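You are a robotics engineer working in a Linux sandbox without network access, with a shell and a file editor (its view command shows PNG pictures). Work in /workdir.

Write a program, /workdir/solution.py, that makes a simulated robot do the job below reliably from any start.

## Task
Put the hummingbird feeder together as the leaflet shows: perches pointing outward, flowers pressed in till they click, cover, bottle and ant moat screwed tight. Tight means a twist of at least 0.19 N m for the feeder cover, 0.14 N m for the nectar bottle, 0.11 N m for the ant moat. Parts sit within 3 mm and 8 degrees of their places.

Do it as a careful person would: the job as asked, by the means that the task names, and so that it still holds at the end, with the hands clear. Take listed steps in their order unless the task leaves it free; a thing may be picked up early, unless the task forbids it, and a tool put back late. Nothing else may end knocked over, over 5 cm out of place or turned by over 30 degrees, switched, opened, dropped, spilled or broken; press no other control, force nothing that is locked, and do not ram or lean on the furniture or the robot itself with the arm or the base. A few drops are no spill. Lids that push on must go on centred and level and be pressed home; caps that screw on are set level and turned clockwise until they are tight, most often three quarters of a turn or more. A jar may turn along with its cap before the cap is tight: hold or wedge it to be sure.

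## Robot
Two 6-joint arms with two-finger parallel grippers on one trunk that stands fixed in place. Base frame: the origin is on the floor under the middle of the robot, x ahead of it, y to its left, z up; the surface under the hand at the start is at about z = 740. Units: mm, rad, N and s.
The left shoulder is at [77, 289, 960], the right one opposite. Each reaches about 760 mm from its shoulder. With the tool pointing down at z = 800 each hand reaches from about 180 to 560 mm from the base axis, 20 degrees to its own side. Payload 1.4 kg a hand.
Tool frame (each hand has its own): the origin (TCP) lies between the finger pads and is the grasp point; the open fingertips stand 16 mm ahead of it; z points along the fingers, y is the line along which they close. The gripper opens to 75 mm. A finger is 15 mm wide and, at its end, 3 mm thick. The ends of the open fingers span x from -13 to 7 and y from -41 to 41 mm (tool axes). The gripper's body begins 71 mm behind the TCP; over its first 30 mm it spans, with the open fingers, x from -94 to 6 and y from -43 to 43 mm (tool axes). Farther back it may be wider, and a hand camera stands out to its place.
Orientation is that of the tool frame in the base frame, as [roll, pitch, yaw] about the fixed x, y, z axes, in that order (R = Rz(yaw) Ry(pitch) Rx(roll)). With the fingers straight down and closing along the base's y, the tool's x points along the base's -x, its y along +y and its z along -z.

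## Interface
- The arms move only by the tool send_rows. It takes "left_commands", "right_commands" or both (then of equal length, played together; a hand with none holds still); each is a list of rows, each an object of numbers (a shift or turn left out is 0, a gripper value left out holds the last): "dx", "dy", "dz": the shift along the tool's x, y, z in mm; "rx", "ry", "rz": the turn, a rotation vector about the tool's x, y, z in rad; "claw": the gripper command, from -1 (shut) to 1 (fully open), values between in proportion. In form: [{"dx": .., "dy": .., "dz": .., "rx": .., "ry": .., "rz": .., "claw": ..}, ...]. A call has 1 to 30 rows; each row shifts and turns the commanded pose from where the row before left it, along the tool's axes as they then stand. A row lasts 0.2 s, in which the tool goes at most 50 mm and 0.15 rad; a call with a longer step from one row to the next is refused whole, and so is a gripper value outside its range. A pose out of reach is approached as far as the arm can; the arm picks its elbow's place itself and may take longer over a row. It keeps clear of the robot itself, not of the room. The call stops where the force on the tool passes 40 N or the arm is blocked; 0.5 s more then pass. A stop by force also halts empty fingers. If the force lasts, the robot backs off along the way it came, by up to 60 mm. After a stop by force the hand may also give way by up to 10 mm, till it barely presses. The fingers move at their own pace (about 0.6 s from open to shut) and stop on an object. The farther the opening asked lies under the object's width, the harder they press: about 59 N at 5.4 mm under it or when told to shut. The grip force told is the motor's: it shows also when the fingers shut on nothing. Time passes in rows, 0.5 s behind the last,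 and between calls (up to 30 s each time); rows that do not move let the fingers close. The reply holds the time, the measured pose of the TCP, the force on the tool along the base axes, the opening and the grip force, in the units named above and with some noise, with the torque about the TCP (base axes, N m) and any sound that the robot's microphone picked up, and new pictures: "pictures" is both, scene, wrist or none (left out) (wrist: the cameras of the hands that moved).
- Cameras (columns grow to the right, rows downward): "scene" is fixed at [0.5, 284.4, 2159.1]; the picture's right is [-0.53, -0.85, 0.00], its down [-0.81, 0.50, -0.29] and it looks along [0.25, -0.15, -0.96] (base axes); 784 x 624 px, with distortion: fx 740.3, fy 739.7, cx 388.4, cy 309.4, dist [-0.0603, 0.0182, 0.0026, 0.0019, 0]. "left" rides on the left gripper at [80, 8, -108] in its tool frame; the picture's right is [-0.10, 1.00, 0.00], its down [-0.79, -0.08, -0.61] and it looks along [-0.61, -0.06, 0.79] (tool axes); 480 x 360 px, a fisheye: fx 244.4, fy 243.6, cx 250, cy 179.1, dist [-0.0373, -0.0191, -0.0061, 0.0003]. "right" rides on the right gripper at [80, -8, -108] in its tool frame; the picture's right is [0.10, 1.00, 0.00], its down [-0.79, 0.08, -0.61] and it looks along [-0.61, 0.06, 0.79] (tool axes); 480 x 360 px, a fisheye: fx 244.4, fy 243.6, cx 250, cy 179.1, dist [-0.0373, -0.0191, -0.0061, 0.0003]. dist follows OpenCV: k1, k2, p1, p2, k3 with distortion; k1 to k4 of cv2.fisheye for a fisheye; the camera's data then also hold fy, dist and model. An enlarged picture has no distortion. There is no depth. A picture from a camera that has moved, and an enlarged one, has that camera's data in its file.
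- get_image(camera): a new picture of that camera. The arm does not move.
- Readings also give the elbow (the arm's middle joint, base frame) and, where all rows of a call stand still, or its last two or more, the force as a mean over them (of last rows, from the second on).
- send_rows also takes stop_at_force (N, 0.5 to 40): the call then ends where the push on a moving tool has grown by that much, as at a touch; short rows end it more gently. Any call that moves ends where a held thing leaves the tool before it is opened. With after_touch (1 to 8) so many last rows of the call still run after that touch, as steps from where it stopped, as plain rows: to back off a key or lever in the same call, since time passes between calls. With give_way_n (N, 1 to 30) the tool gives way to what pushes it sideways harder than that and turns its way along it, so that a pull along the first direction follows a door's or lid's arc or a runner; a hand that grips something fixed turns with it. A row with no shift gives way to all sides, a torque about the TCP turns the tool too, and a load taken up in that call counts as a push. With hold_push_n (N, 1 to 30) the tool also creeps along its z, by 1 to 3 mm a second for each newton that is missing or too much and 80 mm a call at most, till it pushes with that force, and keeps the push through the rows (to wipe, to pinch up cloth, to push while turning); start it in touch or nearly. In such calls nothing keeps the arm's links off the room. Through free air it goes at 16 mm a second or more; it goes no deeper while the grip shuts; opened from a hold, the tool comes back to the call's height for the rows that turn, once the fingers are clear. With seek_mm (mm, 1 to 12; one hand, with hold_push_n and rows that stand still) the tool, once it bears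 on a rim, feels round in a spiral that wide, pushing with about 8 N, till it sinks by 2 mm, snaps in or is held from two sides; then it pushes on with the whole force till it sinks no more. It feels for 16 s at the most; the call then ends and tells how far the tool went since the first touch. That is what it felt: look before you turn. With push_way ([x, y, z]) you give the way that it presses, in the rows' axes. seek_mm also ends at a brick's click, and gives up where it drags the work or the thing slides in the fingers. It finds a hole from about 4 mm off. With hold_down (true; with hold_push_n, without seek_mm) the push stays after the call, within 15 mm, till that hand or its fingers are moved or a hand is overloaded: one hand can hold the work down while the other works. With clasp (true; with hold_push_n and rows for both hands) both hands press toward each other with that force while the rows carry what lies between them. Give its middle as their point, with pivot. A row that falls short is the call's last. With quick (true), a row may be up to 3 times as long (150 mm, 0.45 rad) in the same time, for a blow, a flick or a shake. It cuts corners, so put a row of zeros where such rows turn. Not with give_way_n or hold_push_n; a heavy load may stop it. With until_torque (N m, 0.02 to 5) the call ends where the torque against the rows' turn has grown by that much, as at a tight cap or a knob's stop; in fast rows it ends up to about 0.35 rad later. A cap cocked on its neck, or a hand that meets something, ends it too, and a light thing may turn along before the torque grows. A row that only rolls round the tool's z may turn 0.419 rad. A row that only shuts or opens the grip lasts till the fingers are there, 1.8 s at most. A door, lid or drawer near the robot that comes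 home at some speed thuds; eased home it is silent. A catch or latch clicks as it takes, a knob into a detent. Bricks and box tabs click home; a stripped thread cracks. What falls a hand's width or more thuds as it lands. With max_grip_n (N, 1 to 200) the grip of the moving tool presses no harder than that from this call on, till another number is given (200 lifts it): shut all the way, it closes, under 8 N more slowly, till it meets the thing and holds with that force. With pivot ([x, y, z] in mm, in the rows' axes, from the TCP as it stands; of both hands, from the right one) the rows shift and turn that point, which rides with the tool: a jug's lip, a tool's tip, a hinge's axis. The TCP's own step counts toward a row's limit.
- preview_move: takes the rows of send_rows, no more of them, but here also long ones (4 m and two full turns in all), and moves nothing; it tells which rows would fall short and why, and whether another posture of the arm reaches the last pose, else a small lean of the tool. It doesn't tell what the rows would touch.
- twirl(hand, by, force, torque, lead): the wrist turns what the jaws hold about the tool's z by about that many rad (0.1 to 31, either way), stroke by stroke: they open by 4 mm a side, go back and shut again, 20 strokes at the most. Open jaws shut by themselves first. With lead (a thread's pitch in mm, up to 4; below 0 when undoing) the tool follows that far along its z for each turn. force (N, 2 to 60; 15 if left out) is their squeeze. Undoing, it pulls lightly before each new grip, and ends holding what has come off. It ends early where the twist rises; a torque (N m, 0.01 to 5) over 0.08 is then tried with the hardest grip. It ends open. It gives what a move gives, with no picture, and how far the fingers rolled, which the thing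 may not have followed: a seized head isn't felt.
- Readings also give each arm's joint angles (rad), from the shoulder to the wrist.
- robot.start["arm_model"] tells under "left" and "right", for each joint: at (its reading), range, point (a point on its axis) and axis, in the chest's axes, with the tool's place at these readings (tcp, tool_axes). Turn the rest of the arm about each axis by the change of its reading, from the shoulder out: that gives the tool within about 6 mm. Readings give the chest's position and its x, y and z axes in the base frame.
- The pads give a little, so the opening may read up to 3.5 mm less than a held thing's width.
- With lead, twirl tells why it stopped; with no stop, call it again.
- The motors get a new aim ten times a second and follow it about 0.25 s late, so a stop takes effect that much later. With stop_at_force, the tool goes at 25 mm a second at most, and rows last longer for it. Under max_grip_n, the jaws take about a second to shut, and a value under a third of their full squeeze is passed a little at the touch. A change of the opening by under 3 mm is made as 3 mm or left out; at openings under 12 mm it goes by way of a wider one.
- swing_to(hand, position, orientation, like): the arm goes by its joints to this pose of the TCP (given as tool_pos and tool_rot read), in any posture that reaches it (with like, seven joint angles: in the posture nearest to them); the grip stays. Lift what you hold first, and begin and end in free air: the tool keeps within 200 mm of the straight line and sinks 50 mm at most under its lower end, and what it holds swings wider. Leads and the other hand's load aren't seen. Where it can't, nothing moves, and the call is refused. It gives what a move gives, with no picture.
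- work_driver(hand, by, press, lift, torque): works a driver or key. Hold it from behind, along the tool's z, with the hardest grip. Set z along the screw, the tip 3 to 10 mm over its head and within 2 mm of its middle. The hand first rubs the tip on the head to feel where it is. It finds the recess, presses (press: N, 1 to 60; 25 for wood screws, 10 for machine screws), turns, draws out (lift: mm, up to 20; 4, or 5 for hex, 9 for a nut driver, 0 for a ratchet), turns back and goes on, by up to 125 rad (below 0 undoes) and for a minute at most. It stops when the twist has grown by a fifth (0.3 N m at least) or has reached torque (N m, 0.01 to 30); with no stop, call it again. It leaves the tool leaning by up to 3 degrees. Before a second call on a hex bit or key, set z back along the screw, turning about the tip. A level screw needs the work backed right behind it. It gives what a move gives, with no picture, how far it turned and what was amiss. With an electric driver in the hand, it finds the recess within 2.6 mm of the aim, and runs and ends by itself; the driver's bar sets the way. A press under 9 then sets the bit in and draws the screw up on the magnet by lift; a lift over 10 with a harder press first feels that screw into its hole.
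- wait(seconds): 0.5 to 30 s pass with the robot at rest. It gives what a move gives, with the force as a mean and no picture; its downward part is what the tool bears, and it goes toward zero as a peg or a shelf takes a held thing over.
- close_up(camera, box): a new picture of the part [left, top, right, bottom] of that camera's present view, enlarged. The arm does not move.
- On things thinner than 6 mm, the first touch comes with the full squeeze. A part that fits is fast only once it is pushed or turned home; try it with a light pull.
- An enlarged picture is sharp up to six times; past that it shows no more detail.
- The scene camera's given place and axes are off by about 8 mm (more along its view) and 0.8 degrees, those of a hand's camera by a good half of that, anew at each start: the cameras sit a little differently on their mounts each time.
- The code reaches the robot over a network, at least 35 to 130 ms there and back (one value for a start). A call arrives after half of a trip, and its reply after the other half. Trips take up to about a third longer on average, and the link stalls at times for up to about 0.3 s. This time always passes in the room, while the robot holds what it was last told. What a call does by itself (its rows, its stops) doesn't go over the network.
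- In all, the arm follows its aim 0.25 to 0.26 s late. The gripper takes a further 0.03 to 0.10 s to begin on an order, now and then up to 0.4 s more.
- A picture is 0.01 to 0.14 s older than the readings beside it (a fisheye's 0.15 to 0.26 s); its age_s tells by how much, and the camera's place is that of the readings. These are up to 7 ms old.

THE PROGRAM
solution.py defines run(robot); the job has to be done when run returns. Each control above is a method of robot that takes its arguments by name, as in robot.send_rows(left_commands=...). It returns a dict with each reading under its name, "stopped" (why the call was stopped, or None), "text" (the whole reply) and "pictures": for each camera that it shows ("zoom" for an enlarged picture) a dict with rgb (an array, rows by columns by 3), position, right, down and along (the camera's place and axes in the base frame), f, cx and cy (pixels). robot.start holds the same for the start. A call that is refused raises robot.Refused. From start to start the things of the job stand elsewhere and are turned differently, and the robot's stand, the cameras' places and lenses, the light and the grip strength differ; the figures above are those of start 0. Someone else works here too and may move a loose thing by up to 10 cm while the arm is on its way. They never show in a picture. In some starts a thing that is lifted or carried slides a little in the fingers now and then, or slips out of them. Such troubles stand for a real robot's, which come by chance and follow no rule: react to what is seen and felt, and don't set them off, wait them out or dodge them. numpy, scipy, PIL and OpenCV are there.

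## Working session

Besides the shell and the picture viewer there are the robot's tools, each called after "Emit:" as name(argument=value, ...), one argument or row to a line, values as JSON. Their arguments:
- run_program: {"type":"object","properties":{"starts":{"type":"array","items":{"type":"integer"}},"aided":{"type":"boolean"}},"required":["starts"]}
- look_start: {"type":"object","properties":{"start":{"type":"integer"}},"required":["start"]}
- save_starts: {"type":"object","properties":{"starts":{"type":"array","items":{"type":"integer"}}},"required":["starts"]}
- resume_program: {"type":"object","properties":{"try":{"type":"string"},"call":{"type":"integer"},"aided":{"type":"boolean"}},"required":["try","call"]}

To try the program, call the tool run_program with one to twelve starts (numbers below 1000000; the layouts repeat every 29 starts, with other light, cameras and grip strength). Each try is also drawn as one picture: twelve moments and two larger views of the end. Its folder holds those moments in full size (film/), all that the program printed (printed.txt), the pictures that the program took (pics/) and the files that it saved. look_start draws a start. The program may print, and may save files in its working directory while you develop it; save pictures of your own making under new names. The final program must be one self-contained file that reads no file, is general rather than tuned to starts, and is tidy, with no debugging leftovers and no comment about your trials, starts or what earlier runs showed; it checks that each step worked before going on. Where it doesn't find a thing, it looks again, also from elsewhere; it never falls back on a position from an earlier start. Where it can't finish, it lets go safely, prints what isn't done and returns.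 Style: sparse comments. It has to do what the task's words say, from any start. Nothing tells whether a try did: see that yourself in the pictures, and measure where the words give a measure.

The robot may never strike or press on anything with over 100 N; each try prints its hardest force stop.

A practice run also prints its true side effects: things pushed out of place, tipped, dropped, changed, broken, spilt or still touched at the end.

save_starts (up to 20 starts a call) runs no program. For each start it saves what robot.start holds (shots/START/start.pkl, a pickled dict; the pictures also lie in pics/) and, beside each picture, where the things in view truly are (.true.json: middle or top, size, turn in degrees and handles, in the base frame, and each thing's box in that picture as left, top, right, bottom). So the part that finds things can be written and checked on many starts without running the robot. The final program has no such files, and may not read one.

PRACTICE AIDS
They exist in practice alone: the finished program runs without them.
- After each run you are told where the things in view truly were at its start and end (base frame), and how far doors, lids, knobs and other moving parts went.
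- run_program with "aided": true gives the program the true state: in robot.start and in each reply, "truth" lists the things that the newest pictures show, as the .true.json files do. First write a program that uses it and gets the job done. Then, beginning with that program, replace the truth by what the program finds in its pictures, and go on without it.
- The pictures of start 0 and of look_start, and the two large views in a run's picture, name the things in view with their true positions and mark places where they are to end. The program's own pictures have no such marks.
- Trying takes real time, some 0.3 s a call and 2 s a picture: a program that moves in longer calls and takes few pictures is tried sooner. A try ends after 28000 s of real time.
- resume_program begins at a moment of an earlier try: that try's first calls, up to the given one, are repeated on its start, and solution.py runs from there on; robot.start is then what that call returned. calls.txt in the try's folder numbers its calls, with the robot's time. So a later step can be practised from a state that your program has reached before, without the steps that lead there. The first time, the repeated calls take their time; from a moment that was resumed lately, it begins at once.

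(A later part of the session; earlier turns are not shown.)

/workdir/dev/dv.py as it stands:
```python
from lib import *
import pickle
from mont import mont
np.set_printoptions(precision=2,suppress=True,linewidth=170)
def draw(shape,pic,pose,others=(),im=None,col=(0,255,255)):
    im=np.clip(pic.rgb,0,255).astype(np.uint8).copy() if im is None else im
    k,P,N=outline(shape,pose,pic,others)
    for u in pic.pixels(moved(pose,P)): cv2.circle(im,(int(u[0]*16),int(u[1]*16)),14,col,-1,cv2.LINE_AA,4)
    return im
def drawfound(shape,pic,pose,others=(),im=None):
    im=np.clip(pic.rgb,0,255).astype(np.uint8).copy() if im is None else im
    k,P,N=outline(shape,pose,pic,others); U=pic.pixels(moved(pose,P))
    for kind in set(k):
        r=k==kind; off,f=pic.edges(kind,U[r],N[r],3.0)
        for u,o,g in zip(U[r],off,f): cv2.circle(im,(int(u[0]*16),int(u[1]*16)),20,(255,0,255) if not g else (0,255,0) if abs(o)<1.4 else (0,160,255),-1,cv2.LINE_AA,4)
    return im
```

```bash
cd /workdir/dev; sed -n 1701,2020p final.py
```

```text
        def as_planned():
            return alike(planned, thing.shape.nearest(thing.pose(), planned))

        def spare(pose):
            return room.clearance(arm, pose, grip.opening, room.obstacles(arm, thing))

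        self.park(room.other(arm))
        self.planner.tried, least = (arm, tool), min(spare(tool), 1.5) - 1.3
        room.travel(arm, tool @ shift(z=-50), grip.opening)
        for back in (22, 0):
            goal = aim()
            if back and root is thing:
                room.look_around(arm, thing)
                goal = renewed()
            if not as_planned() or spare(goal) < least or arm.solve(goal)[1] < 1:
                return False
            miss = arm.approach(goal @ shift(z=-back), goal @ shift(z=-back - 12), 0.9, 1 if back else 4,
                                aim if thing.shape is FLOWER and not back else None)
        if not as_planned():
            return False
        if miss > (3 if thing.shape in HANDLES else 5):
            raise Setback(f'the hand did not get to the {thing.shape.name}')
        self.close_on(arm, thing, grip)
        aside = untwist(inverse(arm.pose()) @ thing.shape.nearest(thing.pose(), planned) @ hold)[1]
        root.local = shift(*(-aside * arm.pose()[:3, 1])) @ root.local
        return True

    def way_out(self, thing):
        """Shifts that lift a thing; if it lies under another, they draw it out first."""
        room = self.room
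        points = np.vstack([moved(other.pose(), other.shape.surface) for other in room.known(thing, room.basin, room.cover)])
        points = points[points[:, 2] > thing.corners()[:, 2].min() + 2]

        def spare(way):
            near = moved(inverse(way @ thing.pose()), points)
            return min(piece.distance(near, 3) for piece in thing.shape.pieces)

        least = min(spare(np.eye(4)), 2) - 1
        for reach, heading in [(0, 0), *itertools.product((15, 30, 45), range(0, 360, 30))]:
            x, y, _ = moved(turn(Z, heading), (reach, 0, 0))
            ways = [shift(x / 2, y / 2, 3), *(shift(x, y, z) for z in (3, 10, 17, 25))]
            if all(spare(way) > least for way in ways):
                return ways if reach else [shift(z=12), shift(z=25)]
        return [shift(z=12), shift(z=25)]

    def pick(self, arm, thing, grip, tool):
        if self.grasp(arm, thing, grip, tool):
            thing.hang(arm.hand, thing.pose(), variance(1.5, 1.5, 1.5, 4, 4, 4))
            arm.load = thing
            ways = self.way_out(thing)
            arm.go(np.repeat(ways @ arm.pose(), 1 + (len(ways) > 2), 0))
            self.sight(arm, thing)

    def release(self, arm, parent=None, slack=1.0):
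        thing = arm.load
        arm.grip(arm.hold.opening)
        thing.hang(parent, thing.pose(), variance(*[slack] * 3, *[2 * slack] * 3))
        arm.load = None

    def set_down(self, arm, tool):
        room, thing = self.room, arm.load
        self.planner.tried = arm, tool
        room.travel(arm, shift(z=20) @ tool)
        held = thing.local
        self.sight(arm, thing)
        if gap(held, thing.local)[1] > 14:
            return
        tips = moved(tool, gripper(arm.hold.opening).hull) - (0, 0, 2.5)
        tool = shift(z=TABLE - np.vstack([moved(tool @ thing.local, thing.shape.corners), tips])[:, 2].min()) @ tool
        arm.approach(shift(z=4) @ tool, shift(z=16) @ tool, 1.5, 2)
        arm.line(shift(z=-1.5) @ tool, 3.0)
        self.release(arm, slack=3.0)
        if thing.shape in FLAT:
            room.lay(thing, thing.pose(), 4, 4)
        arm.line(arm.pose() @ shift(z=-45))
        self.sight(arm, thing)

    def fetch(self, thing, goals):
        """Gets a thing into a hand that can take it to one of the goals: that arm, and its tool's pose there."""
        if thing in self.troubled and not self.room.holder(thing):
            thing.failures += 1
            self.examine(thing)
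        self.troubled.add(thing)
        for _ in range(12):
            moves = self.planner.plan(thing, goals or self.planner.rests(thing))
            arm, grip, take, leave, there = moves[0]
            if arm.load is not thing:
                self.pick(arm, thing, grip, take)
            elif not there:
                self.set_down(arm, leave)
            else:
                self.troubled.discard(thing)
                return arm, leave
        raise Setback(f'the {thing.shape.name} could not be taken the right way round')

    def carry(self, thing, goals=None):
        """Sets a thing down at one of the goals, or else on any free spot."""
        for _ in range(3):
            self.set_down(*self.fetch(thing, goals))
            if not self.room.holder(thing):
                return
        raise Setback(f'the {thing.shape.name} keeps turning in the hand')

    def empty_hands(self, keep=None):
        for arm in self.room.arms:
            if arm.load not in (None, keep):
                self.carry(arm.load)

    def back_off(self):
        """After a setback: notes what has slipped out, lets go of what is not carried and draws the hands back."""
        self.planner.shun()
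        for arm in self.room.arms:
            if arm.load and not arm.holds():
                self.lose(arm.load)
            if not arm.load and arm.hold and arm.opening < arm.hold.opening - 5:
                arm.grip(arm.hold.opening)
            if gap(arm.pose(), self.room.home(arm))[0] > 20:
                ways = [shift(z=30) @ arm.pose()] * bool(arm.load) + [arm.pose() @ shift(z=-back) for back in (40, 20)]
                arm.line(next((way for way in ways if arm.solve(way)[1] > 0), arm.pose()))

    def take_stock(self):
        """Sees from above whether the things that lie on their own are still where they were."""
        room = self.room
        self.park(*room.arms)
        for thing in room.known():
            if not thing.parent and not room.parts(thing) and room.track(room.zoom(room.scene, thing.corners(), 20), thing) is False:
                self.lose(thing)

    def attempt(self, step, *arguments, tries=8):
        trouble = None
        for _ in range(tries):
            try:
                if isinstance(trouble, Bump):
                    self.take_stock()
                return step(*arguments)
            except (Setback, self.robot.Refused, np.linalg.LinAlgError, cv2.error) as error:
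                trouble = error
                print('Setback:', trouble)
                self.back_off()
        raise Unfinished(trouble)

    def give_up(self):
        """Puts down what the hands hold and draws them back."""
            self.attempt(self.empty_hands, tries=3)
        for arm in self.room.arms:
                if arm.load:
                    arm.line(shift(z=TABLE - arm.load.corners()[:, 2].min()) @ arm.pose(), 5.0, stop_at_force=10)
                    self.release(arm)
                self.back_off()
                self.attempt(self.park, arm, tries=3)


# ---------------------------------------------------------------- assembly

# Heights of a part on the one that takes it: at the first touch, at rest, and home.
HEIGHTS = {COVER: (27.4, 24.8, 20.65), PERCH: (LUG_TOP + PEG, LUG_TOP, LUG_TOP), FLOWER: (COVER_FACE + STEM, COVER_FACE, COVER_FACE),
           BOTTLE: (SOCKET_TOP, 20.7, 12.3), MOAT: (173.4, 166.8, 162.6)}
PLACES = {PERCH: [turn(Z, angle) @ shift(LUG_RADIUS) for angle in FIFTHS],
          FLOWER: [turn(Z, angle) @ shift(PORT_RADIUS) for angle in FIFTHS]}
SEARCH = [np.eye(4)] * 4 + [shift(*moved(turn(Z, 137 * i), (radius, 0, 0))) for i, radius in enumerate(np.linspace(0.9, 1.7, 5))]
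# The push while screwing. The feeder turns on the table at about 0.025 N m for each newton, well over tight.
PUSH = {COVER: 20, BOTTLE: 15, MOAT: 12}
TURN_GRIP = {COVER: (33, 36.8, 55), BOTTLE: (123, 55.4, 75), MOAT: (30.5, 44.2, 64)}


class Builder(Handler):
    def parent(self, thing):
        room = self.room
        return {COVER: room.basin, PERCH: room.basin, FLOWER: room.cover, BOTTLE: room.cover, MOAT: room.bottle}[thing.shape]

    def need(self, *things):
        strayed, self.strayed = self.strayed, []
        self.search([*things, *strayed])
        self.search(things, lenience=0.12)
        for thing in things:
            if not thing.known:
                raise Unfinished(f'a {thing.shape.name} was not found')

    def loose(self):
        room = self.room
        return [thing for thing in room.known(room.basin, room.board, room.block) if thing.parent is None]

    def apart(self, things, places):
        """How far things lie outside the room that the feeder needs at some places."""
        gaps = [cKDTree(moved(thing.pose(), thing.shape.surface)[:, :2]).query(places)[0] - feeder_radius(thing)
                for thing in things if thing.known]
        return np.min([*gaps, np.full(places.shape[:-1], 99.0)], 0)

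    def cramped(self):
        """Whether the perches would strike the block if the feeder turned."""
        return self.apart([self.room.block], self.room.basin.pose()[:2, 3]) < -4

    def site(self):
        """Where to build: one hand must get straight above the tall feeder, and the other must reach its side."""
        room = self.room
        places, _, inside = self.planner.free_places()
        here = room.basin.pose()[:2, 3]
        stay = norm(places - here).argmin()
        places[stay] = here
        ways = self.planner.way(places)
        free = self.apart([room.board, room.block], ways)
        cost = 0.08 * np.clip(35 - free[-1], 0, None) + 0.1 * np.clip(65 - inside, 0, None) + 1.5
        cost[(free[-1] < 0) | (free.min(0) < -12) | (inside < 28)] += 100
        cost[stay] -= 1.5
        if room.parts(room.basin):
            cost += np.minimum(norm(places - here), 1.5) + 0.02 * norm(places - here)
        for thing in self.loose():
            toll = 25.0 if thing in self.troubled and thing.failures > 3 else 3.0 if thing is room.bottle else 1.0
            cost += toll * (self.apart([thing], ways).min(0) < 0)
        totals = []
        for arm in room.arms:
            offsets = places - arm.shoulder[:2, 3]
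            tools = turn(Z, np.degrees(np.arctan2(offsets[:, 1], offsets[:, 0])) + [[0], [50]]) @ turn(Y, 174)
            tools[..., :2, 3], tools[..., 2, 3] = places, [[TABLE + 40], [TABLE + 235]]
            spare = arm.solve(tools)[1].min(0)
            across = norm(places - room.other(arm).shoulder[:2, 3])
            totals.append(cost + 15 / np.maximum(spare, 0.5) + 0.025 * np.clip(across - 450, 0, None) + 100 * (across > 660))
        return places[np.min(totals, 0).argmin()]

    def settle(self):
        """Sees that the basin stands on a good site with room around it."""
        room, basin, planner = self.room, self.room.basin, self.planner

        def in_the_way():
            return [thing for thing in self.loose() if self.apart([thing], planner.way(planner.reserved)).min() < -8]

        self.need(basin)
        if (planner.reserved is None or norm(basin.pose()[:2, 3] - planner.reserved) > 25 or self.cramped()
                or any(thing in self.troubled and thing.failures > 3 for thing in in_the_way())):
            planner.reserved = self.site()
        place = planner.reserved
        for thing in in_the_way():
            self.empty_hands()
            self.carry(thing)
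        if norm(basin.pose()[:2, 3] - place) > (5 if self.cramped() else 25) or basin.parent:
            self.empty_hands(basin)
            if room.parts(basin):
                self.slide(place)
            else:
                self.carry(basin, [(shift(*place, TABLE) @ turn(Z, yaw), 0) for yaw in range(0, 72, 12)])

    def slide(self, place):
        """Moves the half-built feeder over the table."""
        room, basin = self.room, self.room.basin
        handle = room.bottle if room.bottle.parent is room.cover else room.cover
        arm, grip, tool = self.planner.drag(handle, shift(*(place - basin.pose()[:2, 3])))
        if self.grasp(arm, handle, grip, tool):
            start, goal = arm.pose(), shift(*(place - basin.pose()[:2, 3])) @ arm.pose()
            arm.line(goal, 5.0)
            arm.approach(goal, goal, 3.0, 1)
            arm.grip(grip.opening)
            room.lay(basin, shift(*(arm.pose() - start)[:2, 3]) @ basin.pose(), 4, 8)
            arm.line(arm.pose() @ shift(z=-45))
            self.refind(arm)

    def refind(self, arm):
        """Finds the feeder anew, however it has turned."""
        room, basin = self.room, self.room.basin
        match = room.recognise(room.zoom(arm.camera, basin.corners(), 22), basin, basin.middle())
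        if not match:
            self.lose(basin)
            raise Setback('the feeder is not where it was')
        room.adopt(arm.camera, basin, match)

    def over(self, thing, seat):
        return inverse(self.parent(thing).pose() @ seat) @ thing.pose()

    def height(self, arm, seat):
        """Of the held part over its seat, allowing for how the arm bends."""
        return self.over(arm.load, seat)[2, 3] + 0.1 * max(arm.lift() - 2, 0)

    def see_seat(self, arm, seat, eyes):
        """Looks at the held part and its seat with the cameras of some arms: whether the seat shows."""
        room, thing = self.room, arm.load
        base = room.bottle if thing is room.moat else room.basin
        around = (self.parent(thing).pose() @ seat)[None, :3, 3], 55 if thing.shape in PLACES else 80
        verdicts = []
        for eye in eyes:
            verdicts.append(room.look(eye, base, *around * (base is room.basin)))
            if eye is not arm:
                room.look(eye, thing)
        if base is room.bottle and True not in verdicts:
            verdicts = [room.look(eye, room.basin) for eye in eyes]
        if False in verdicts and True not in verdicts:
            self.lose(room.basin)
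            raise Setback('the feeder is not where it was')
        return True in verdicts

    def watch(self, arm, seat):
        """Has the other hand look at the held part and its seat from two sides, and stay; gives the arms that can see."""
        room, thing, helper = self.room, arm.load, self.room.other(arm)
        outlines = [(45, HEIGHTS[thing.shape][1] - 15), (12, HEIGHTS[thing.shape][0] + 20)]
        points, eyes = moved(self.parent(thing).pose() @ seat, lathe(outlines, 6)), [arm]
        seen = [self.sight(arm, thing)]
        for _ in self.views(2, helper, points, (230, 290, 350, 410), thing, self.parent(thing),
                            leans=range(0, 76, 15), yaws=range(-90, 91, 30), rolls=(-80, -40, 0, 40, 80)):
            eyes = [arm, helper]
            room.look(helper, room.bottle if thing is room.moat else room.basin)
            seen.append(room.look(helper, thing))
        if helper in eyes:
            self.planner.shun()
        return eyes, any(seen)

    def line_up(self, arm, seat, height, eyes):
        """Brings the held part to a height over its seat, looking after each move."""
        room, thing, sightings = self.room, arm.load, []

        def aim():
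            sightings.append(self.see_seat(arm, seat, eyes))
            return self.parent(thing).pose() @ seat @ shift(z=height) @ inverse(thing.local)

        self.sight(arm, thing)
        goal = aim()
        outward = (goal[:3, 3] - room.basin.pose()[:3, 3]) * (1, 1, 0) * 0.04 * (thing.shape is PERCH)
        if not alike(goal, arm.pose(), 40) or arm.approach(goal, shift(z=13) @ goal, 0.5, 9, aim, outward) > 4.5:
            raise Setback(f'the {thing.shape.name} could not be lined up')
        if not any(sightings) and not room.track(room.zoom(room.scene, room.basin.corners(), 20), room.basin):
            self.lose(room.basin)
```

```bash
cd /workdir/dev; sed -n 2021,2310p final.py
```

```text
            raise Setback('the feeder does not show')

    def allowance(self, arm, seat, aimed, eyes):
        """Where to aim after a miss: against the drift on the way down, and against a lone camera's error of distance."""
        thing = arm.load
        self.sight(arm, thing)
        self.see_seat(arm, seat, eyes)
        place, drift = self.over(thing, seat)[:3, 3], self.over(thing, aimed)[:3, 3] * (1, 1, 0)
        ray = unit(place - (inverse(self.parent(thing).pose() @ seat) @ arm.camera.pose())[:3, 3])
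        distance = np.clip((place[2] - HEIGHTS[thing.shape][0]) / min(ray[2], -0.5), -4, 4) * (len(eyes) == 1)
        return distance * ray - 0.5 * np.clip(drift, -2.5, 2.5)

    def vacant(self, shape):
        taken = [part.local[:2, 3] for part in self.room.parts(self.room.basin) if part.shape is shape]
        return [place for place in PLACES.get(shape, [np.eye(4)]) if all(norm(place[:2, 3] - at) > 10 for at in taken)]

    def seats(self, thing):
        return [(self.parent(thing).pose() @ place @ shift(z=HEIGHTS[thing.shape][1]), 0) for place in self.vacant(thing.shape)]

    def set_in(self, thing):
        """Takes a part to a free place on the feeder and lowers it till it rests there."""
        touch, rest, _ = HEIGHTS[thing.shape]
        arm, tool = self.fetch(thing, self.seats(thing))
        seat = inverse(self.parent(thing).pose()) @ tool @ thing.local @ shift(z=-rest)
        self.planner.tried = arm, tool
        self.park(self.room.other(arm))
        self.room.travel(arm, shift(z=touch - rest + 18) @ tool)
        errors, eyes = [], [arm]
        for count, aside in enumerate(SEARCH):
            if count in ((0, 1, 3, 6) if thing.shape in (BOTTLE, MOAT) else (0, 3, 6) if thing.failures > 2 else (2, 5)):
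                errors, (eyes, seen) = [], self.watch(arm, seat)
                self.planner.tried = arm, tool
                if not seen and thing.failures < 4:
                    self.park(self.room.other(arm))
                    self.empty_hands()
                    raise Setback(f'the {thing.shape.name} does not show in the hand')
            aimed = seat @ shift(*np.mean(errors[-3:] or [(0, 0, 0)], 0)) @ aside
            self.line_up(arm, aimed, touch + 4, eyes)
            if self.lower(arm, aimed):
                self.park(self.room.other(arm))
                return arm, aimed
            if abs(self.height(arm, aimed) - touch) < 3.5:
                errors.append(self.allowance(arm, seat, aimed, eyes))
            arm.go(arm.straight(shift(z=touch + 12 - self.height(arm, aimed)) @ arm.pose()))
        raise Setback(f'the {thing.shape.name} did not go in')

    def lower(self, arm, seat):
        """Lowers the held part in two steps: whether it has gone into its seat."""
        touch, rest, _ = HEIGHTS[arm.load.shape]
        arm.sounds = ''
        for goal, limit in ((touch - 5.5, touch - 2.6), (rest - 1.5, (touch + rest) / 2)):
            arm.go(arm.straight(shift(z=min(0, goal - self.height(arm, seat))) @ arm.pose(), 2.0))
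            if self.height(arm, seat) > max(limit, rest + 1.3) and not arm.sounds:
                arm.push(3, 4)
                if self.height(arm, seat) > max(limit, rest + 1.3) and not arm.sounds:
                    return False
            if arm.sounds:
                break
        return True

    def let_go(self, arm, height):
        """Leaves the held part on the seat that it is nearest to."""
        thing = arm.load
        arm.push(1)
        self.release(arm)
        parent, pose = self.parent(thing), self.over(thing, np.eye(4))
        seat = min(PLACES.get(thing.shape, [np.eye(4)]), key=lambda place: gap(place, pose)[0])
        rotation = seat if thing.shape is PERCH else levelled(pose)
        thing.hang(parent, parent.pose() @ frame(rotation[:3, :3], seat[:3, 3]) @ shift(z=height), variance(0.5, 0.5, 1, 1, 1, 3))

    def insert(self, thing):
        """Puts in a perch, or a flower, which has to click."""
        arm, seat = self.set_in(thing)
        home = HEIGHTS[thing.shape][2]
        for force in (12, 20, 30, 30) if thing.shape is FLOWER else (8,):
            if not arm.sounds:
                arm.push(force)
        height = self.height(arm, seat)
        if height > home + (2 if thing.shape is FLOWER else 5) and not arm.sounds:
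            raise Setback(f'the {thing.shape.name} did not go home')
        self.let_go(arm, home)
        arm.line(arm.pose() @ shift(z=-40))
        if not self.check(arm, thing):
            raise Setback(f'the {thing.shape.name} does not sit right')

    def check(self, arm, thing):
        """Counts a perch or flower as fitted if it is seen to sit where it belongs."""
        self.sight(arm, self.room.basin)
        seen, parent = self.sight(arm, thing), self.parent(thing)
        homes = [place @ shift(z=HEIGHTS[thing.shape][2]) for place in PLACES[thing.shape]]
        pose = self.over(thing, np.eye(4))
        home = min(homes, key=lambda home: gap(home, pose)[0])
        distance, angle = gap(home, pose)[0], gap(home, pose)[1] if thing.shape is PERCH else tilt(pose)
        if distance > 2.8 or angle > 8 or not seen:
            thing.hang(None, thing.pose(), variance(2, 2, 2, 4, 4, 4))
            return False
        thing.hang(parent, thing.pose(), variance(0.5, 0.5, 1, 1, 1, 3))
        thing.fitted = True
        return True

    def inspect(self, thing):
        """Looks at a perch or flower that seems to be in its place, though it was not seen to go there."""
        self.empty_hands()
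        arm = self.nearest_arm(thing.middle())
        views = self.views(2, arm, thing.middle()[None], (190, 240, 300), thing)
        return any(self.check(arm, thing) for _ in views) or self.check(arm, thing)

    def arc(self, arm, thing, lean):
        """The longest run of free tool poses, clockwise round a part, relative to its foot."""
        height, _, opening = TURN_GRIP[thing.shape]
        ring = turn(Z, -np.arange(0, 360, 7.5)) @ shift(z=height) @ turn(Y, 180 - lean) @ shift(x=1.5)
        tools, obstacles = shift(*thing.pose()[:3, 3]) @ ring, self.room.obstacles(arm, thing, parked=True)
        spare = np.minimum(arm.solve(tools)[1], arm.solve(shift(z=13) @ tools)[1])
        free = [room > 3 and self.room.clearance(arm, tool, opening, obstacles) > 2 for room, tool in zip(spare, tools)]
        runs = [list(run) for good, run in itertools.groupby(range(2 * len(ring)), lambda i: free[i % len(ring)]) if good]
        return ring[np.array(max(runs, key=len, default=[]), int)[:30] % len(ring)]

    def circling(self, thing, ring):
        """The poses of a ring where the part now stands."""
        height = np.array([0, 0, TURN_GRIP[thing.shape][0]])
        return shift(*(moved(thing.pose(), height) - height)) @ ring

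    def hover(self, thing):
        """Brings the hand that can turn a part farthest over it: that arm and its ring."""
        arcs = []
        for lean in (0, 12, 24):
            if all(len(ring) < 22 for _, ring in arcs):
                arcs += [(arm, self.arc(arm, thing, lean)) for arm in self.room.arms]
        arm, ring = max(arcs, key=lambda pair: len(pair[1]))
        if len(ring) < 9:
            self.planner.reserved = None
            raise Setback(f'no hand could turn the {thing.shape.name}')
        self.empty_hands()
        self.park(self.room.other(arm))
        start = self.circling(thing, ring)[0]
        self.room.travel(arm, self.room.raised(arm, start, 64 if thing.shape is BOTTLE else 34), TURN_GRIP[thing.shape][2])
        self.sight(arm, self.room.basin)
        goal = self.room.raised(arm, self.circling(thing, ring)[0], 17)
        if gap(goal, start)[0] > 45:
            raise Setback('the feeder was moved')
        if thing.shape is BOTTLE:
            self.room.travel(arm, self.room.raised(arm, self.circling(thing, ring)[0], 34))
        arm.approach(goal, shift(z=10) @ goal, tries=1)
        return arm, ring

    def stroke(self, arm, thing, ring, angle, push, **limit):
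        """Turns a part clockwise while pressing on it: whether the torque ended that, and how far the hand went."""
        room, grip = self.room, Grip(None, *TURN_GRIP[thing.shape][1:], 0, 'main')

        def progress():
            return int(np.argmin([gap(arm.pose(), tool)[1] for tool in ring]))

        if progress():
            arm.go(shift(z=5) @ self.circling(thing, ring)[progress()::-1])
        self.sight(arm, room.basin)
        if thing is not room.cover:
            room.look(arm, thing)
        path = self.circling(thing, ring)[:int(round(angle / 7.5)) + 1]
        if gap(path[0], arm.pose())[0] > 30:
            raise Setback('the feeder was moved')
        arm.approach(path[0], shift(z=12) @ path[0], 1.0, 3)
        self.close_on(arm, thing, grip)
        held = inverse(arm.pose()) @ thing.pose()
        arm.push(push, 4)
        stopped = arm.follow(arm.pose() @ inverse(path[0]) @ path[1:], rest=0, hold_push_n=push, push_way=arm.down(), **limit)
        arm.push(1, 4)
        pose = arm.pose() @ held
        arm.grip(grip.opening)
        if thing.fitted:
            room.basin.local = room.basin.local @ turn(Z, -7.5 * progress())
        self.refind(arm)
        if not thing.fitted:
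            pose, parent = inverse(thing.parent.pose()) @ pose, thing.parent
            height = max(pose[2, 3], HEIGHTS[thing.shape][2])
            thing.hang(parent, parent.pose() @ frame(levelled(pose)[:3, :3], (0, 0, height)), variance(0.4, 0.4, 1.5, 0.5, 0.5, 5))
        return bool(stopped), 7.5 * progress()

    def screw(self, thing):
        """Turns a part till the whole feeder, pressed on to the table, turns along."""
        room, push = self.room, PUSH[thing.shape]
        arm, ring = self.hover(thing)
        testing = False
        for _ in range(24):
            if thing is not room.cover and self.cramped() and thing.failures < 4:
                raise Setback('the feeder has come too near the block')
            before = room.basin.pose()
            if testing:
                stopped, _ = self.stroke(arm, thing, ring, 30, push)
            else:
                stopped, _ = self.stroke(arm, thing, ring, 360, push, until_torque=push / 70)
            slip = (10 - untwist(inverse(before) @ room.basin.pose())[5]) % 72 - 10
            if testing and slip > 9:
                break
            testing = stopped or slip > 8
        else:
            raise Setback(f'the {thing.shape.name} does not get tight')
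        if thing is room.cover:
            room.turned(room.zoom(arm.camera, thing.corners(), 8), thing)
        else:
            room.look(arm, thing)
        if thing.local[2, 3] > HEIGHTS[thing.shape][2] + 2.8 and thing.failures < 5:
            self.stroke(arm, thing, ring[::-1], 360, push)
            raise Setback(f'the {thing.shape.name} jammed before it was home')
        thing.fitted = True

    def present(self, thing):
        """Turns the feeder if that brings a vacant place for a part into much easier reach."""
        room, basin = self.room, self.room.basin
        stand, costs = basin.local, {}
        for angle in (0, 35, 70, 110, 150, 190, 240, 290, 330):
            toll = 4.5 * bool(angle) + angle / 150
            if min(costs.values(), default=np.inf) > toll + 2 * REGRIP:
                basin.local = stand @ turn(Z, -angle)
                costs[angle] = toll + self.planner.cheapest(thing, self.seats(thing))[0]
        basin.local, angle = stand, min(costs, key=costs.get)
        if angle:
            arm, ring = self.hover(room.cover)
            for _ in range(4):
                if angle > 12:
                    angle -= self.stroke(arm, room.cover, ring, angle, 4)[1]

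    def fit(self):
        """Fits the next part, going on from wherever an earlier attempt ended."""
        room, waiting = self.room, self.unfitted()
        thing = min((part for part in waiting if part.shape is waiting[0].shape),
                    key=lambda part: (not part.parent, part.failures + 1.5 * (not part.known), norm(part.middle() - room.basin.middle())))
        thing.failures += 1
        self.need(room.basin, thing)
        placed = thing.parent is self.parent(thing)
        if thing.shape in PLACES:
            placed = placed or any(gap(seat, thing.pose())[0] < 8 for seat, _ in self.seats(thing))
            if not room.holder(thing) and placed and self.inspect(thing):
                return
        self.settle()
        if thing.parent is not self.parent(thing):
            self.empty_hands(thing)
            if thing.shape in PLACES:
                if not room.holder(thing):
                    self.present(thing)
                return self.insert(thing)
            arm, seat = self.set_in(thing)
            arm.push(8)
            self.let_go(arm, self.height(arm, seat))
            arm.line(arm.pose() @ shift(z=-12 if tilt(arm.pose()) > 165 else -45))
        self.screw(thing)

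    def review(self):
        """Looks the feeder over from both sides, and closely at any perch or flower that seems to be missing."""
        room, basin = self.room, self.room.basin
        self.need(basin)
        verdicts = {part: [] for part in room.parts(basin) if part.shape in PLACES}
        for arm in room.arms:
            for _ in self.views(1, arm, moved(basin.pose(), [(0, 0, 85)]), (300, 370), *room.parts(basin)):
                self.refind(arm)
                picture = room.zoom(arm.camera, basin.corners(), 35)
                for part in verdicts:
                    verdicts[part].append(room.track(picture, part) or room.look(arm, part))
                self.park(arm)
        for part, seen in verdicts.items():
            if False in seen and True not in seen:
                self.examine(part)

    def unfitted(self):
        return [thing for shape in HEIGHTS for thing in self.room.things if thing.shape is shape and not thing.fitted]

    def build(self):
        self.attempt(self.survey)
        self.assemble()

    def assemble(self):
        for _ in range(3):
            while self.unfitted():
                self.attempt(self.fit)
            self.attempt(self.review)
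            if not self.unfitted():
                return self.attempt(self.park, *self.room.arms)
        raise Unfinished('parts keep coming off')


def run(robot):
    builder = Builder(robot)
    try:
        builder.build()
        print('The feeder is put together.')
    except Exception as error:
        builder.give_up()
        print(f'Not finished: {error}. Not fitted:', ', '.join(thing.shape.name for thing in builder.unfitted()) or 'nothing')
```

```bash
cd /workdir/dev; sed -n 892,940p final.py; grep -n "# DEV" src/*; awk '{print length}' final.py | sort -n | awk '{a[NR]=$1} END{print a[NR], a[int(NR*0.99)], a[int(NR*0.95)]}'; awk 'length>125' final.py | wc -l
```

```text
    # Pictures

    def snap(self, camera, box=None):
        if box is None:
            data = self.robot.get_image(camera=camera.name)['pictures'][camera.name]
        else:
            data = self.robot.close_up(camera=camera.name, box=box)['pictures']['zoom']
        return Picture(data, camera, camera.balance)

    def zoom(self, camera, points, margin):
        """An enlarged picture that shows these points with a margin around them."""
        lens, seen = camera.lens, moved(inverse(camera.pose()), points)
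        pixels, rim_width = lens.pixels(seen), (30 * lens.fisheye, 0)
        low, high = np.clip([pixels.min(0), pixels.max(0)], 0, lens.size)
        scale = lens.focal[0] / norm(seen).mean()
        side = np.clip((high - low).max() + 2 * margin * scale, max(lens.size[0] / 7, 87 * scale), 300)
        corner = np.clip((low + high - side) / 2, rim_width, lens.size - rim_width - side)
        return self.snap(camera, [int(v) for v in (*corner, *(corner + side))])

    def around(self, camera, *without):
        view = inverse(camera.pose())
        return ([(thing.shape, view @ thing.pose()) for thing in self.known(*without)]
                + [(gripper(arm.opening), view @ arm.pose()) for arm in self.arms])

    def find_fingers(self, arm):
        """Finds where the camera truly sits on its hand, from the open fingers in its picture."""
        shape = Shape('fingers', 'black', fingers(arm.opening, ((0, 3), (2, 4)), 0))
        roots = Shape('roots', 'black', fingers(arm.opening + 1, ((3, 5), (4, 7))))
        picture = self.zoom(arm.camera, moved(arm.pose(), shape.corners[shape.corners[:, 2] > -15]), 22)
        poses = [inverse(MOUNT[arm.side]) @ shift(x, y, z) for x in (-5, 5) for y in (-5, 5) for z in (-5, 5)]
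        spread = variance(6, 6, 6, 0.2, 0.2, 0.2)
        best = max((Match(shape, picture, pose, spread, [(roots, pose)], 30) for pose in poses),
                   key=lambda match: match.merit)
        best = Match(shape, picture, frame(poses[0][:3, :3], best.pose[:3, 3]), spread, [(roots, best.pose)], 8)
        if best.score > 0.7:
            arm.camera.local = inverse(best.pose)
        return best.score > 0.7

    def doubt(self, thing, slack):
        """Covariance for a thing that may have been pushed by about slack."""
        if thing.shape in FLAT and thing.parent is None:
            return variance(slack, slack, 0, 0, 0, slack)
        return variance(slack, slack, slack, 2 * slack, 2 * slack, 2 * slack)

    def root(self, thing):
        return self.root(thing.parent) if isinstance(thing.parent, Thing) else thing

    def parts(self, thing):
        return [part for part in self.things if part is not thing and self.root(part) is thing]
src/a_geometry.py:9:import ck  # DEV
src/f_room.py:81:        print('fingers', arm.side, round(best.score, 2), best.merit, untwist(inverse(best.pose) @ inverse(MOUNT[arm.side])))  # DEV
src/f_room.py:105:        self.last = surprise, slack, match.score, match.merit  # DEV
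src/f_room.py:115:        self.last = 'hidden' and 0  # DEV
src/f_room.py:129:                print('   flipped', thing.shape.name, match.merit, flipped.merit)  # DEV
src/f_room.py:132:        self.last = match.score, match.merit  # DEV
src/f_room.py:181:        self.last = best.score, best.merit, foot  # DEV
src/f_room.py:260:                print('   discover', wide.camera.name, thing.shape.name, place.round(), np.round(self.last, 2), bool(match))  # DEV
src/f_room.py:291:        print('   look', self.robot.n, arm.side, thing.shape.name, seen, np.round(self.last, 2), thing.middle().round(1), tilt(thing.pose()).round(1))  # DEV
src/f_room.py:301:                print('   around', other.shape.name, np.round(self.last, 2))  # DEV
src/h_job.py:143:            print('   gripped', self.robot.n, thing.shape.name, arm.opening, grip.width, round(grip.cost, 1), arm.reply[arm.side + '_wrist_force'])  # DEV
src/h_job.py:178:                print('   replan', self.robot.n, as_planned(), spare(goal), least)  # DEV
src/h_job.py:186:        print('   aimed', self.robot.n, untwist(inverse(arm.pose()) @ thing.shape.nearest(thing.pose(), planned) @ hold))  # DEV
src/h_job.py:215:            print('   way out', ways[-1][:3, 3]) if len(ways) > 2 else 0  # DEV
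src/h_job.py:252:            print(' plan', self.robot.n, thing.shape.name, [(m[0].side, m[1].kind, round(180 - tilt(m[2])), round(180 - tilt(m[3])), m[3][:3, 3].round()) for m in moves])  # DEV
src/h_job.py:293:                print('   stock', self.robot.n, thing.shape.name, thing.middle().round(), room.last)  # DEV
src/h_job.py:306:                print('SETBACK', self.robot.n, trouble)  # DEV
src/i_feeder.py:79:            print('site', planner.reserved, basin.pose()[:2, 3])  # DEV
src/i_feeder.py:109:        print('   refind', self.robot.n, np.round(room.last, 2))  # DEV
src/i_feeder.py:160:            print('      over', self.robot.n, untwist(inverse(shift(z=height)) @ self.over(thing, seat)))  # DEV
src/i_feeder.py:179:        print('   misjudged', self.robot.n, place - (0, 0, HEIGHTS[thing.shape][0]), drift, ray)  # DEV
src/i_feeder.py:223:            print('   down', self.robot.n, self.height(arm, seat).round(1), round(max(limit, rest + 1.3), 1), arm.reply[arm.side + '_wrist_force'], arm.sounds)  # DEV
src/i_feeder.py:226:                print('   nudged', self.robot.n, self.height(arm, seat).round(1), arm.sounds)  # DEV
src/i_feeder.py:251:        print('   pushed', self.robot.n, (height - home).round(1), arm.sounds)  # DEV
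src/i_feeder.py:267:        print('   check', thing.shape.name, seen, untwist(inverse(home) @ pose))  # DEV
src/i_feeder.py:340:        torque = arm.reply[arm.side + '_moment'][2]  # DEV
src/i_feeder.py:351:        print('   stroke', self.robot.n, progress() * 7.5, bool(stopped), 'Mz', torque, 'height', thing.local[2, 3].round(1), room.basin.pose()[:2, 3], arm.sounds)  # DEV
src/i_feeder.py:368:            print('   slip', slip.round(1))  # DEV
src/i_feeder.py:378:        print('   tight', self.robot.n, untwist(thing.local))  # DEV
src/i_feeder.py:394:        print('   present', angle, np.round(list(costs.values()), 1))  # DEV
src/i_feeder.py:438:        print('   review', [(part.shape.name, seen, untwist(part.local)[2:5].round(1)) for part, seen in verdicts.items()])  # DEV
src/i_feeder.py:448:        ck.save(self)  # DEV
src/i_feeder.py:455:                ck.save(self)  # DEV
src/i_feeder.py:468:        if not isinstance(error, Unfinished): raise  # DEV
143 126 110
32
```

```bash
cd /workdir; ls; ls runs 2>/dev/null | tail -15; cat dev/seg; cat dev/lg; cat dev/exp.py; cat dev/stub.py
```

```text
dev
kin0.py
pics
runs
shots
solution.py
start0
summ.py
048_start3
048_start4
048_start5
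049_start116
049_start122
049_start123
049_start124
049_start125
049_start126
049_start127
049_start128
049_start129
049_start130
049_start131
049_start133
#!/bin/bash
# seg run a b : log lines between call numbers
./lg $1 ${4:-150} | awk -v a=$2 -v b=$3 '{if($2 ~ /^[0-9]+$/) n=$2} n>=a && n<=b' | grep -v '^Setback'
#!/bin/bash
d=$(ls -d /workdir/runs/* | tail -1); [ -n "$1" ] && { d=/workdir/runs/$1; [ -d $d ] || d=$(ls -d /workdir/runs/$1* | tail -1); }
sed -e 's/np.int64//g; s/array//g; s/  */ /g' $d/log.txt | cut -c1-${2:-170}
from dv import *
from rec import *
import time, ck, contextlib, traceback, importlib
def show(room):
    for t in room.things: print(t.shape.name,t.known,t.middle().round(1),tilt(t.pose()).round(1),'foot',round(t.corners()[:,2].min(),1))
    for arm in room.arms: print(arm.joints.errors, untwist(arm.flange.local), untwist(inverse(arm.shoulder)@arm.base.local))
def run(robot):
    robot=Rec(robot); t0=time.process_time(); msg=''
    import cur
    with open('log.txt','w',buffering=1) as f, contextlib.redirect_stdout(f):
        try: msg=cur.main(robot)
        except Capped: msg='CAPPED'; print('Not finished: capped')
        except Exception: msg=traceback.format_exc()[-900:]; print(msg)
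    print('cpu',round(time.process_time()-t0),'calls',robot.n,msg)
def extra(r):
    return ' | '.join(l for l in r['text'].split('\n') if not l.startswith(('time_s','left_','right_','chest','left joints','right joints')))
def say(job,arm,tag=''):
    r=arm.reply; s=arm.side
    print(tag,job.robot.n,'t',r['time_s'],'tcp',arm.pose()[:3,3].round(2),'roll',round(arm.joints.read[5]),'F',r[s+'_wrist_force'],'M',r[s+'_moment'],'w',arm.opening,r['stopped'] or '',extra(r))
def yaw(p): return round(np.degrees(np.arctan2(p[1,0],p[0,0])),1)
def start(robot,run,n):
    import glob
    job=ck.restore(robot,folder(run)+f'/ck_{n}.pkl'); job.__class__=Builder; return job,job.room
def spin(arm,axis,angle,step=7.5,rest=0,**o):
    n=int(np.ceil(abs(angle)/step)); t=arm.pose()
    return arm.follow([axis@turn(Z,-a)@inverse(axis)@t for a in np.linspace(0,angle,n+1)[1:]],rest=rest,**o)
def tq(arm):
    r=arm.reply; s=arm.side
    return 'roll %d Mz %.2f F %s z %.1f %s%s'%(arm.joints.read[5],r[s+'_moment'][2],r[s+'_wrist_force'],arm.pose()[2,3],r['stopped'] or '',extra(r))
def see(job,arm,things=None):
    room=job.room; basin,cover=room.basin,room.cover
    basin.hang(None,basin.pose(),variance(3,3,.2,.05,.05,10)); cover.hang(None,cover.pose(),variance(3,3,2,1,1,20))
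    for t in (cover,basin):
        pic=room.zoom(arm.camera,t.corners(),10); best=None
        for a in range(-36,36,9):
            m=Match(t.shape,pic,inverse(arm.camera.pose())@t.pose()@turn(Z,a),variance(3,3,2,1,1,6),room.around(arm.camera,t),14)
            if best is None or m.merit>best.merit: best=m
        t.local=t.local@turn(Z,untwist(inverse(t.pose())@arm.camera.pose()@best.pose)[5]); room.accept(arm.camera,t,best)
    print('  see',job.robot.n,'basin',basin.pose()[:3,3].round(1),round(yaw(basin.pose())%72,1),'rel',untwist(inverse(basin.pose())@cover.pose()).round(1)[:5],round((yaw(cover.pose())-yaw(basin.pose()))%72,1))
_track=Room.track; _adopt=Room.adopt; _snap=Room.snap; _look=Room.look
def snap(self,*a,**k):
    p=_snap(self,*a,**k); Room.pic=p; return p
def look(self,arm,thing,*a,**k):
    r=_look(self,arm,thing,*a,**k); p=Room.pic; im=None
    try:
        for t in [thing]+([self.cover] if thing is self.basin and self.cover.fitted else []):
            im=draw(t.shape,p,inverse(p.camera.pose())@t.pose(),self.around(p.camera,t),im)
        cv2.imwrite(f'ov_{self.robot.n}.jpg',im[...,::-1])
    except Exception as e: print('overlay',e)
    return r
Room.snap=snap; Room.look=look
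import sys; sys.path.insert(0,'/workdir/dev')
import importlib, exp
def run(robot): exp.run(robot)
```

```bash
cd /workdir/dev; ./seg 049_start131 690 830 170; echo ------; ./seg 049_start133 820 870 170
```

```text
 gripped 691 bottle 54.7 55.4 0 [-5.7, -5.3, 0.4]
 refind 696 [ 0.87 176.64 -1.04]
 stroke 696 37.5 True Mz -0.2 height 12.3 [416.31 -75.97] 
 slip 3.3
 look 698 right basin True [ 8.22 0. 0.98 43.9 ] [418.4 -80.9 753.3] 0.0
 look 699 right bottle True [ 1.09 0. 0.85 53.12] [416.3 -76.3 859.1] 0.3
 gripped 702 bottle 54.4 55.4 0 [-0.8, -2.2, -0.7]
 refind 707 [ 0.85 173.31 -1.02]
 stroke 707 30.0 False Mz 0.38 height 12.3 [419.43 -83.58] 
 slip 25.3
 look 708 right bottle True [ 1.94 0. 0.81 45.93] [419.3 -83.7 858.8] 0.3
 tight 708 [ -0.11 0.17 11.34 0.02 0.36 -152.29]
CHECKPOINT 708 None
site [419.38 -83.55] [419.38 -83.55]
 plan 708 moat [('right', 'main', 9, 10, ([ 454., -296., 768.]))]
 look 711 right moat True [ 0. 0. 0.95 67.19] [ 489. -190. 762.5] 88.2
 replan 711 False 7.110551316247552 0.19999999999999996
 plan 711 moat [('right', 'main', 11, 10, ([ 454., -296., 768.]))]
 look 713 right moat True [12.3 0. 0.96 74.21] [ 489.8 -190. 762.5] 88.2
 look 715 right moat True [15.72 0. 0.95 73.15] [ 489.7 -190. 762.1] 88.1
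 aimed 717 [-0.05 0.19 -0.68 -0.01 -0.19 0.07]
 gripped 718 moat 44.3 44.2 0.0 [5.5, -0.2, 2.7]
 look 720 right moat True [ 0.31 0. 0.81 45.04] [ 490.6 -189.9 782.2] 88.9
 plan 720 moat [('right', 'main', 11, 9, ([ 454., -296., 768.]))]
 look 722 right moat True [ 0.91 0. 0.81 46.13] [ 447.3 -295.1 784.2] 89.6
 look 728 right moat True [10.35 0. 0.83 45.74] [ 451.1 -302.1 765.7] 80.4
 plan 728 moat [('right', 'main', 31, 50, ([420., -87., 968.]))]
 look 730 right moat True [21.07 0. 0.85 43.1 ] [ 451.4 -301.8 765. ] 80.6
 look 732 right moat True [15.3 0. 0.87 45.96] [ 451.4 -301.8 764.7] 80.9
 aimed 733 [-0.11 0.26 -0.43 0.05 -0.05 0.06]
 gripped 734 moat 44.3 44.2 0.0 [-3.2, 0.0, 3.3]
 look 736 right moat True [1.09 0. 0.61 8.47] [ 453.7 -301.2 786.4] 81.8
 plan 736 moat [('right', 'main', 32, 51, ([420., -88., 968.]))]
 look 739 right moat True [ 2.38 0. 0.85 25.7 ] [418.6 -85.8 998.6] 0.8
 look 741 left bottle True [ 1.96 0. 0.91 57.51] [419.5 -83.1 858.9] 0.2
 look 742 left moat True [29.54 2. 0.88 48.45] [420.1 -85.3 999.6] 2.1
 look 745 left bottle True [ 1.97 0. 0.95 70.23] [419.3 -82.8 858.8] 0.2
 look 746 left moat True [ 6.36 0. 0.72 31.96] [419.4 -85.3 999.3] 2.5
 look 747 right moat True [ 2.79 0. 0.87 28.07] [419.1 -85.4 999. ] 2.4
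 look 748 right bottle None [0.93 6.81] [419.1 -82.9 858.8] 0.2
 look 749 left bottle True [ 0.68 0. 0.94 67.77] [419.1 -82.9 858.7] 0.2
 look 750 left moat True [ 2.5 0. 0.7 28.35] [419. -85.5 998.9] 2.5
 over 750 [ -2.94 -0.88 16.76 -2.49 1.04 -19.55]
SETBACK 750 the moat could not be lined up
 plan 752 moat [('right', 'main', 50, 52, ([416., -80., 968.]))]
 look 756 right moat True [ 1.33 0. 0.87 25.36] [416.7 -81.7 997.7] 2.2
 look 758 left bottle True [ 3.26 0. 0.89 62.6 ] [419.1 -82.9 858.8] 0.2
 look 759 left moat True [ 2.3 0. 0.76 11.47] [417. -81.7 997.6] 2.2
 look 761 left bottle True [ 2.81 0. 0.88 58.89] [419. -82.8 858.9] 0.1
 look 762 left moat True [12.19 2. 0.8 11.76] [413.4 -75.7 997.7] 10.9
 look 763 right moat True [15.2 0. 0.79 18.4 ] [416.1 -80.8 998.3] 8.7
 look 764 right bottle None [0.92 6.35] [419. -82.7 858.9] 0.2
 look 765 left bottle True [18.61 0. 0.87 57.15] [418.9 -82.8 858.8] 0.1
 look 766 left moat True [4.71 0. 0.62 3.49] [416.1 -80.6 997.8] 10.1
 over 766 [ 2.32 -0.96 16.06 1.23 -10.13 -0.49]
 look 768 right bottle None 0 [418.9 -82.8 858.8] 0.1
 look 769 left bottle True [ 2.09 0. 0.87 57.14] [418.9 -82.8 858.8] 0.1
 look 770 left moat True [17.67 2. 0.69 8.99] [415.7 -74.6 983.6] 16.0
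 over 770 [ 0.17 0.49 2.61 -0.18 -16.08 -1.1 ]
SETBACK 770 the moat could not be lined up
 plan 772 moat [('right', 'main', 40, 27, ([419., -87., 968.]))]
 look 775 right moat True [26.28 0. 0.77 12.74] [423.5 -92.4 997.8] 1.5
 look 777 left bottle True [ 1.77 0. 0.91 63.51] [419. -82.7 858.6] 0.1
 look 778 left moat True [ 2.98 10. 0.81 20.26] [424.8 -96.6 998.8] 24.3
 look 780 left bottle True [ 2.84 0. 0.9 63.63] [419. -82.5 858.6] 0.0
 look 781 left moat True [ 3.38 0. 0.91 12.75] [424.7 -93.8 998.3] 25.6
 look 782 right moat True [ 5.29 2. 0.82 16.54] [423.9 -93.1 997.5] 19.6
 look 783 right bottle None 0 [419. -82.6 858.5] 0.0
 look 784 left bottle True [ 1.42 0. 0.9 63.97] [419. -82.5 858.5] 0.0
 look 785 left moat True [14.06 0. 0.82 9.52] [423.9 -92.9 997.8] 18.8
 over 785 [ 0.89 0.09 17.63 0.61 18.75 2.4 ]
SETBACK 785 the moat could not be lined up
 plan 787 moat [('right', 'main', 28, 44, ([419., -88., 969.]))]
 look 791 right moat True [17.24 0. 0.81 15.75] [416.8 -83.7 995.1] 1.0
 look 794 left bottle True [ 0.99 0. 0.88 52.2 ] [419. -82.6 858.6] 0.0
 look 795 left moat True [ 8.5 2. 0.89 48.01] [417. -82.8 996.9] 8.6
 look 797 left bottle True [ 0.97 0. 0.94 70.4 ] [418.9 -82.6 858.6] 0.0
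 look 798 left moat True [ 2.74 0. 0.64 10.92] [416.7 -83.5 996.4] 8.7
 look 799 right moat True [ 1.59 0. 0.84 18.44] [416.8 -83.5 996. ] 8.9
 look 800 right bottle None 0 [418.9 -82.5 858.5] 0.0
 look 801 left bottle True [ 0.76 0. 0.93 68.51] [418.9 -82.5 858.5] 0.0
 look 802 left moat True [1.49 0. 0.62 8.81] [416.7 -83.4 996.1] 8.9
 over 802 [-6.47 1.32 14.55 -1.25 8.85 -3.76]
 look 804 right bottle None [0.9 6.56] [418.9 -82.5 858.5] 0.0
 look 805 left bottle True [ 0.63 0. 0.92 66.75] [418.9 -82.5 858.5] 0.1
 look 806 left moat True [ 7.14 0. 0.62 11.54] [419.9 -80.8 981.7] 0.1
 over 806 [ 1.97 -0.65 -0.24 0. 0.03 -0.14]
 look 808 right bottle None [0.93 8.01] [418.9 -82.6 858.5] 0.1
 look 809 left bottle True [ 0.55 0. 0.93 68.22] [418.9 -82.5 858.5] 0.1
 look 810 left moat True [ 4.49 0. 0.62 10.16] [419.2 -83.2 982.4] 0.2
 over 810 [-0.65 -0.45 0.47 0.3 0.1 0.12]
 look 812 right bottle None [0.92 7.94] [418.9 -82.5 858.4] 0.1
 look 813 left bottle True [ 0.52 0. 0.92 66.94] [418.9 -82.5 858.4] 0.1
 look 814 left moat True [4.21 0. 0.6 7.6 ] [418.5 -82.4 982. ] 0.0
 over 814 [0.06 0.19 0.08 0.04 0.01 0.32]
 down 815 168.5 170.8 [-0.4, 0.8, 1.3] 
 down 816 167.0 170.1 [2.0, -0.1, 3.3] 
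 look 825 right basin True [ 8.81 0. 0.97 46.51] [419.2 -87.9 753.3] 0.0
 look 827 right basin True [12.58 0. 0.97 46.26] [418.5 -85.4 753.4] 0.0
 look 828 right moat True [ 5.93 0. 0.92 57.91] [419.2 -80.9 970.8] 1.8
------
 aimed 823 [ 0.04 -0.44 0.05 -0.17 -0.07 -0.17]
 gripped 824 moat 44.1 44.2 0.0 [0.9, -0.2, 0.9]
 look 826 left moat True [ 1.61 0. 0.68 20.56] [325.2 508.2 786.3] 89.7
 plan 826 moat [('left', 'main', 30, 60, ([396., -46., 966.]))]
 look 829 left moat True [ 9.78 0. 0.79 25.08] [394.5 -50.1 998.5] 1.1
 look 831 right bottle True [ 2.88 0. 0.78 35.39] [394. -50.5 859.1] 0.2
 look 832 right moat True [13.47 2. 0.94 54.97] [393.9 -49.5 999.4] 3.1
 look 834 right bottle True [ 3.4 0. 0.94 64.18] [394.1 -50.5 859.2] 0.1
 look 835 right moat True [13.21 0. 0.75 36.45] [394.8 -49.5 999.3] 1.4
 look 836 left moat True [ 5.04 0. 0.88 32.77] [394.3 -49.5 999.3] 2.6
 look 837 left bottle None [0.89 6.87] [394.2 -50.7 859.3] 0.1
 look 838 right bottle True [ 3.12 0. 0.92 60.73] [394.2 -50.6 859.3] 0.1
 look 839 right moat True [ 8.48 0. 0.74 33.92] [394.4 -49.4 999.2] 2.4
 over 839 [-1.64 1.14 16.36 2.39 0.27 15.5 ]
SETBACK 839 the moat could not be lined up
 plan 841 moat [('left', 'main', 59, 60, ([389., -52., 966.]))]
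 look 846 left moat True [ 1.07 0. 0.87 35.6 ] [ 394.4 -51.6 1000.3] 1.7
 look 848 right bottle True [ 5.35 0. 0.9 62.09] [394. -50.6 859.6] 0.2
 look 849 right moat True [ 3.62 0. 0.85 32.93] [ 393.9 -51.5 1000.6] 1.7
 look 851 right bottle True [ 3.3 0. 0.88 58.42] [394.2 -50.5 859.6] 0.2
 look 852 right moat True [ 6.3 0. 0.86 47.16] [ 394.1 -51.3 1000.8] 1.7
 look 853 left moat True [ 0.6 0. 0.86 34.63] [ 394.1 -51.2 1000.7] 1.7
 look 854 left bottle None [0.91 8.46] [394.1 -50.6 859.6] 0.2
 look 855 right bottle True [ 2.32 0. 0.91 63.68] [394.1 -50.6 859.6] 0.2
 look 856 right moat True [ 5. 0. 0.85 46.86] [ 394.1 -51.2 1000.7] 1.7
 over 856 [-1.06 -0.09 17.67 -0.01 1.73 -0.35]
 look 858 left bottle None [0.9 7.54] [394.1 -50.7 859.6] 0.2
 look 859 right bottle True [ 2.91 0. 0.87 56.42] [394. -50.7 859.6] 0.2
 look 860 right moat True [15.37 0. 0.89 50.01] [394.2 -51.6 985.6] 0.3
 over 860 [-0.34 -0.62 2.67 -0.52 0.09 -1.38]
 look 862 left bottle None [0.83 6.11] [394.2 -50.8 859.5] 0.2
 look 863 right bottle True [ 3.19 0. 0.85 51.39] [394.2 -50.8 859.5] 0.2
 look 864 right moat True [10.5 0. 0.93 55.02] [394.4 -51.7 983.1] 0.6
 over 864 [-0.15 -0.91 0.18 -0.77 -0.09 -0.02]
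 look 866 left bottle None [0.87 6.23] [394.3 -50.8 859.4] 0.2
 look 867 right bottle True [ 3.18 0. 0.87 53.5 ] [394.3 -50.9 859.4] 0.2
 look 868 right moat True [11.79 0. 0.9 50.65] [393.1 -50.9 980.7] 0.7
 over 868 [-0.44 0.85 -2.07 -0.29 -0.6 0.04]
 look 870 left bottle None [0.77 4.44] [394.4 -50.9 859.3] 0.2
```

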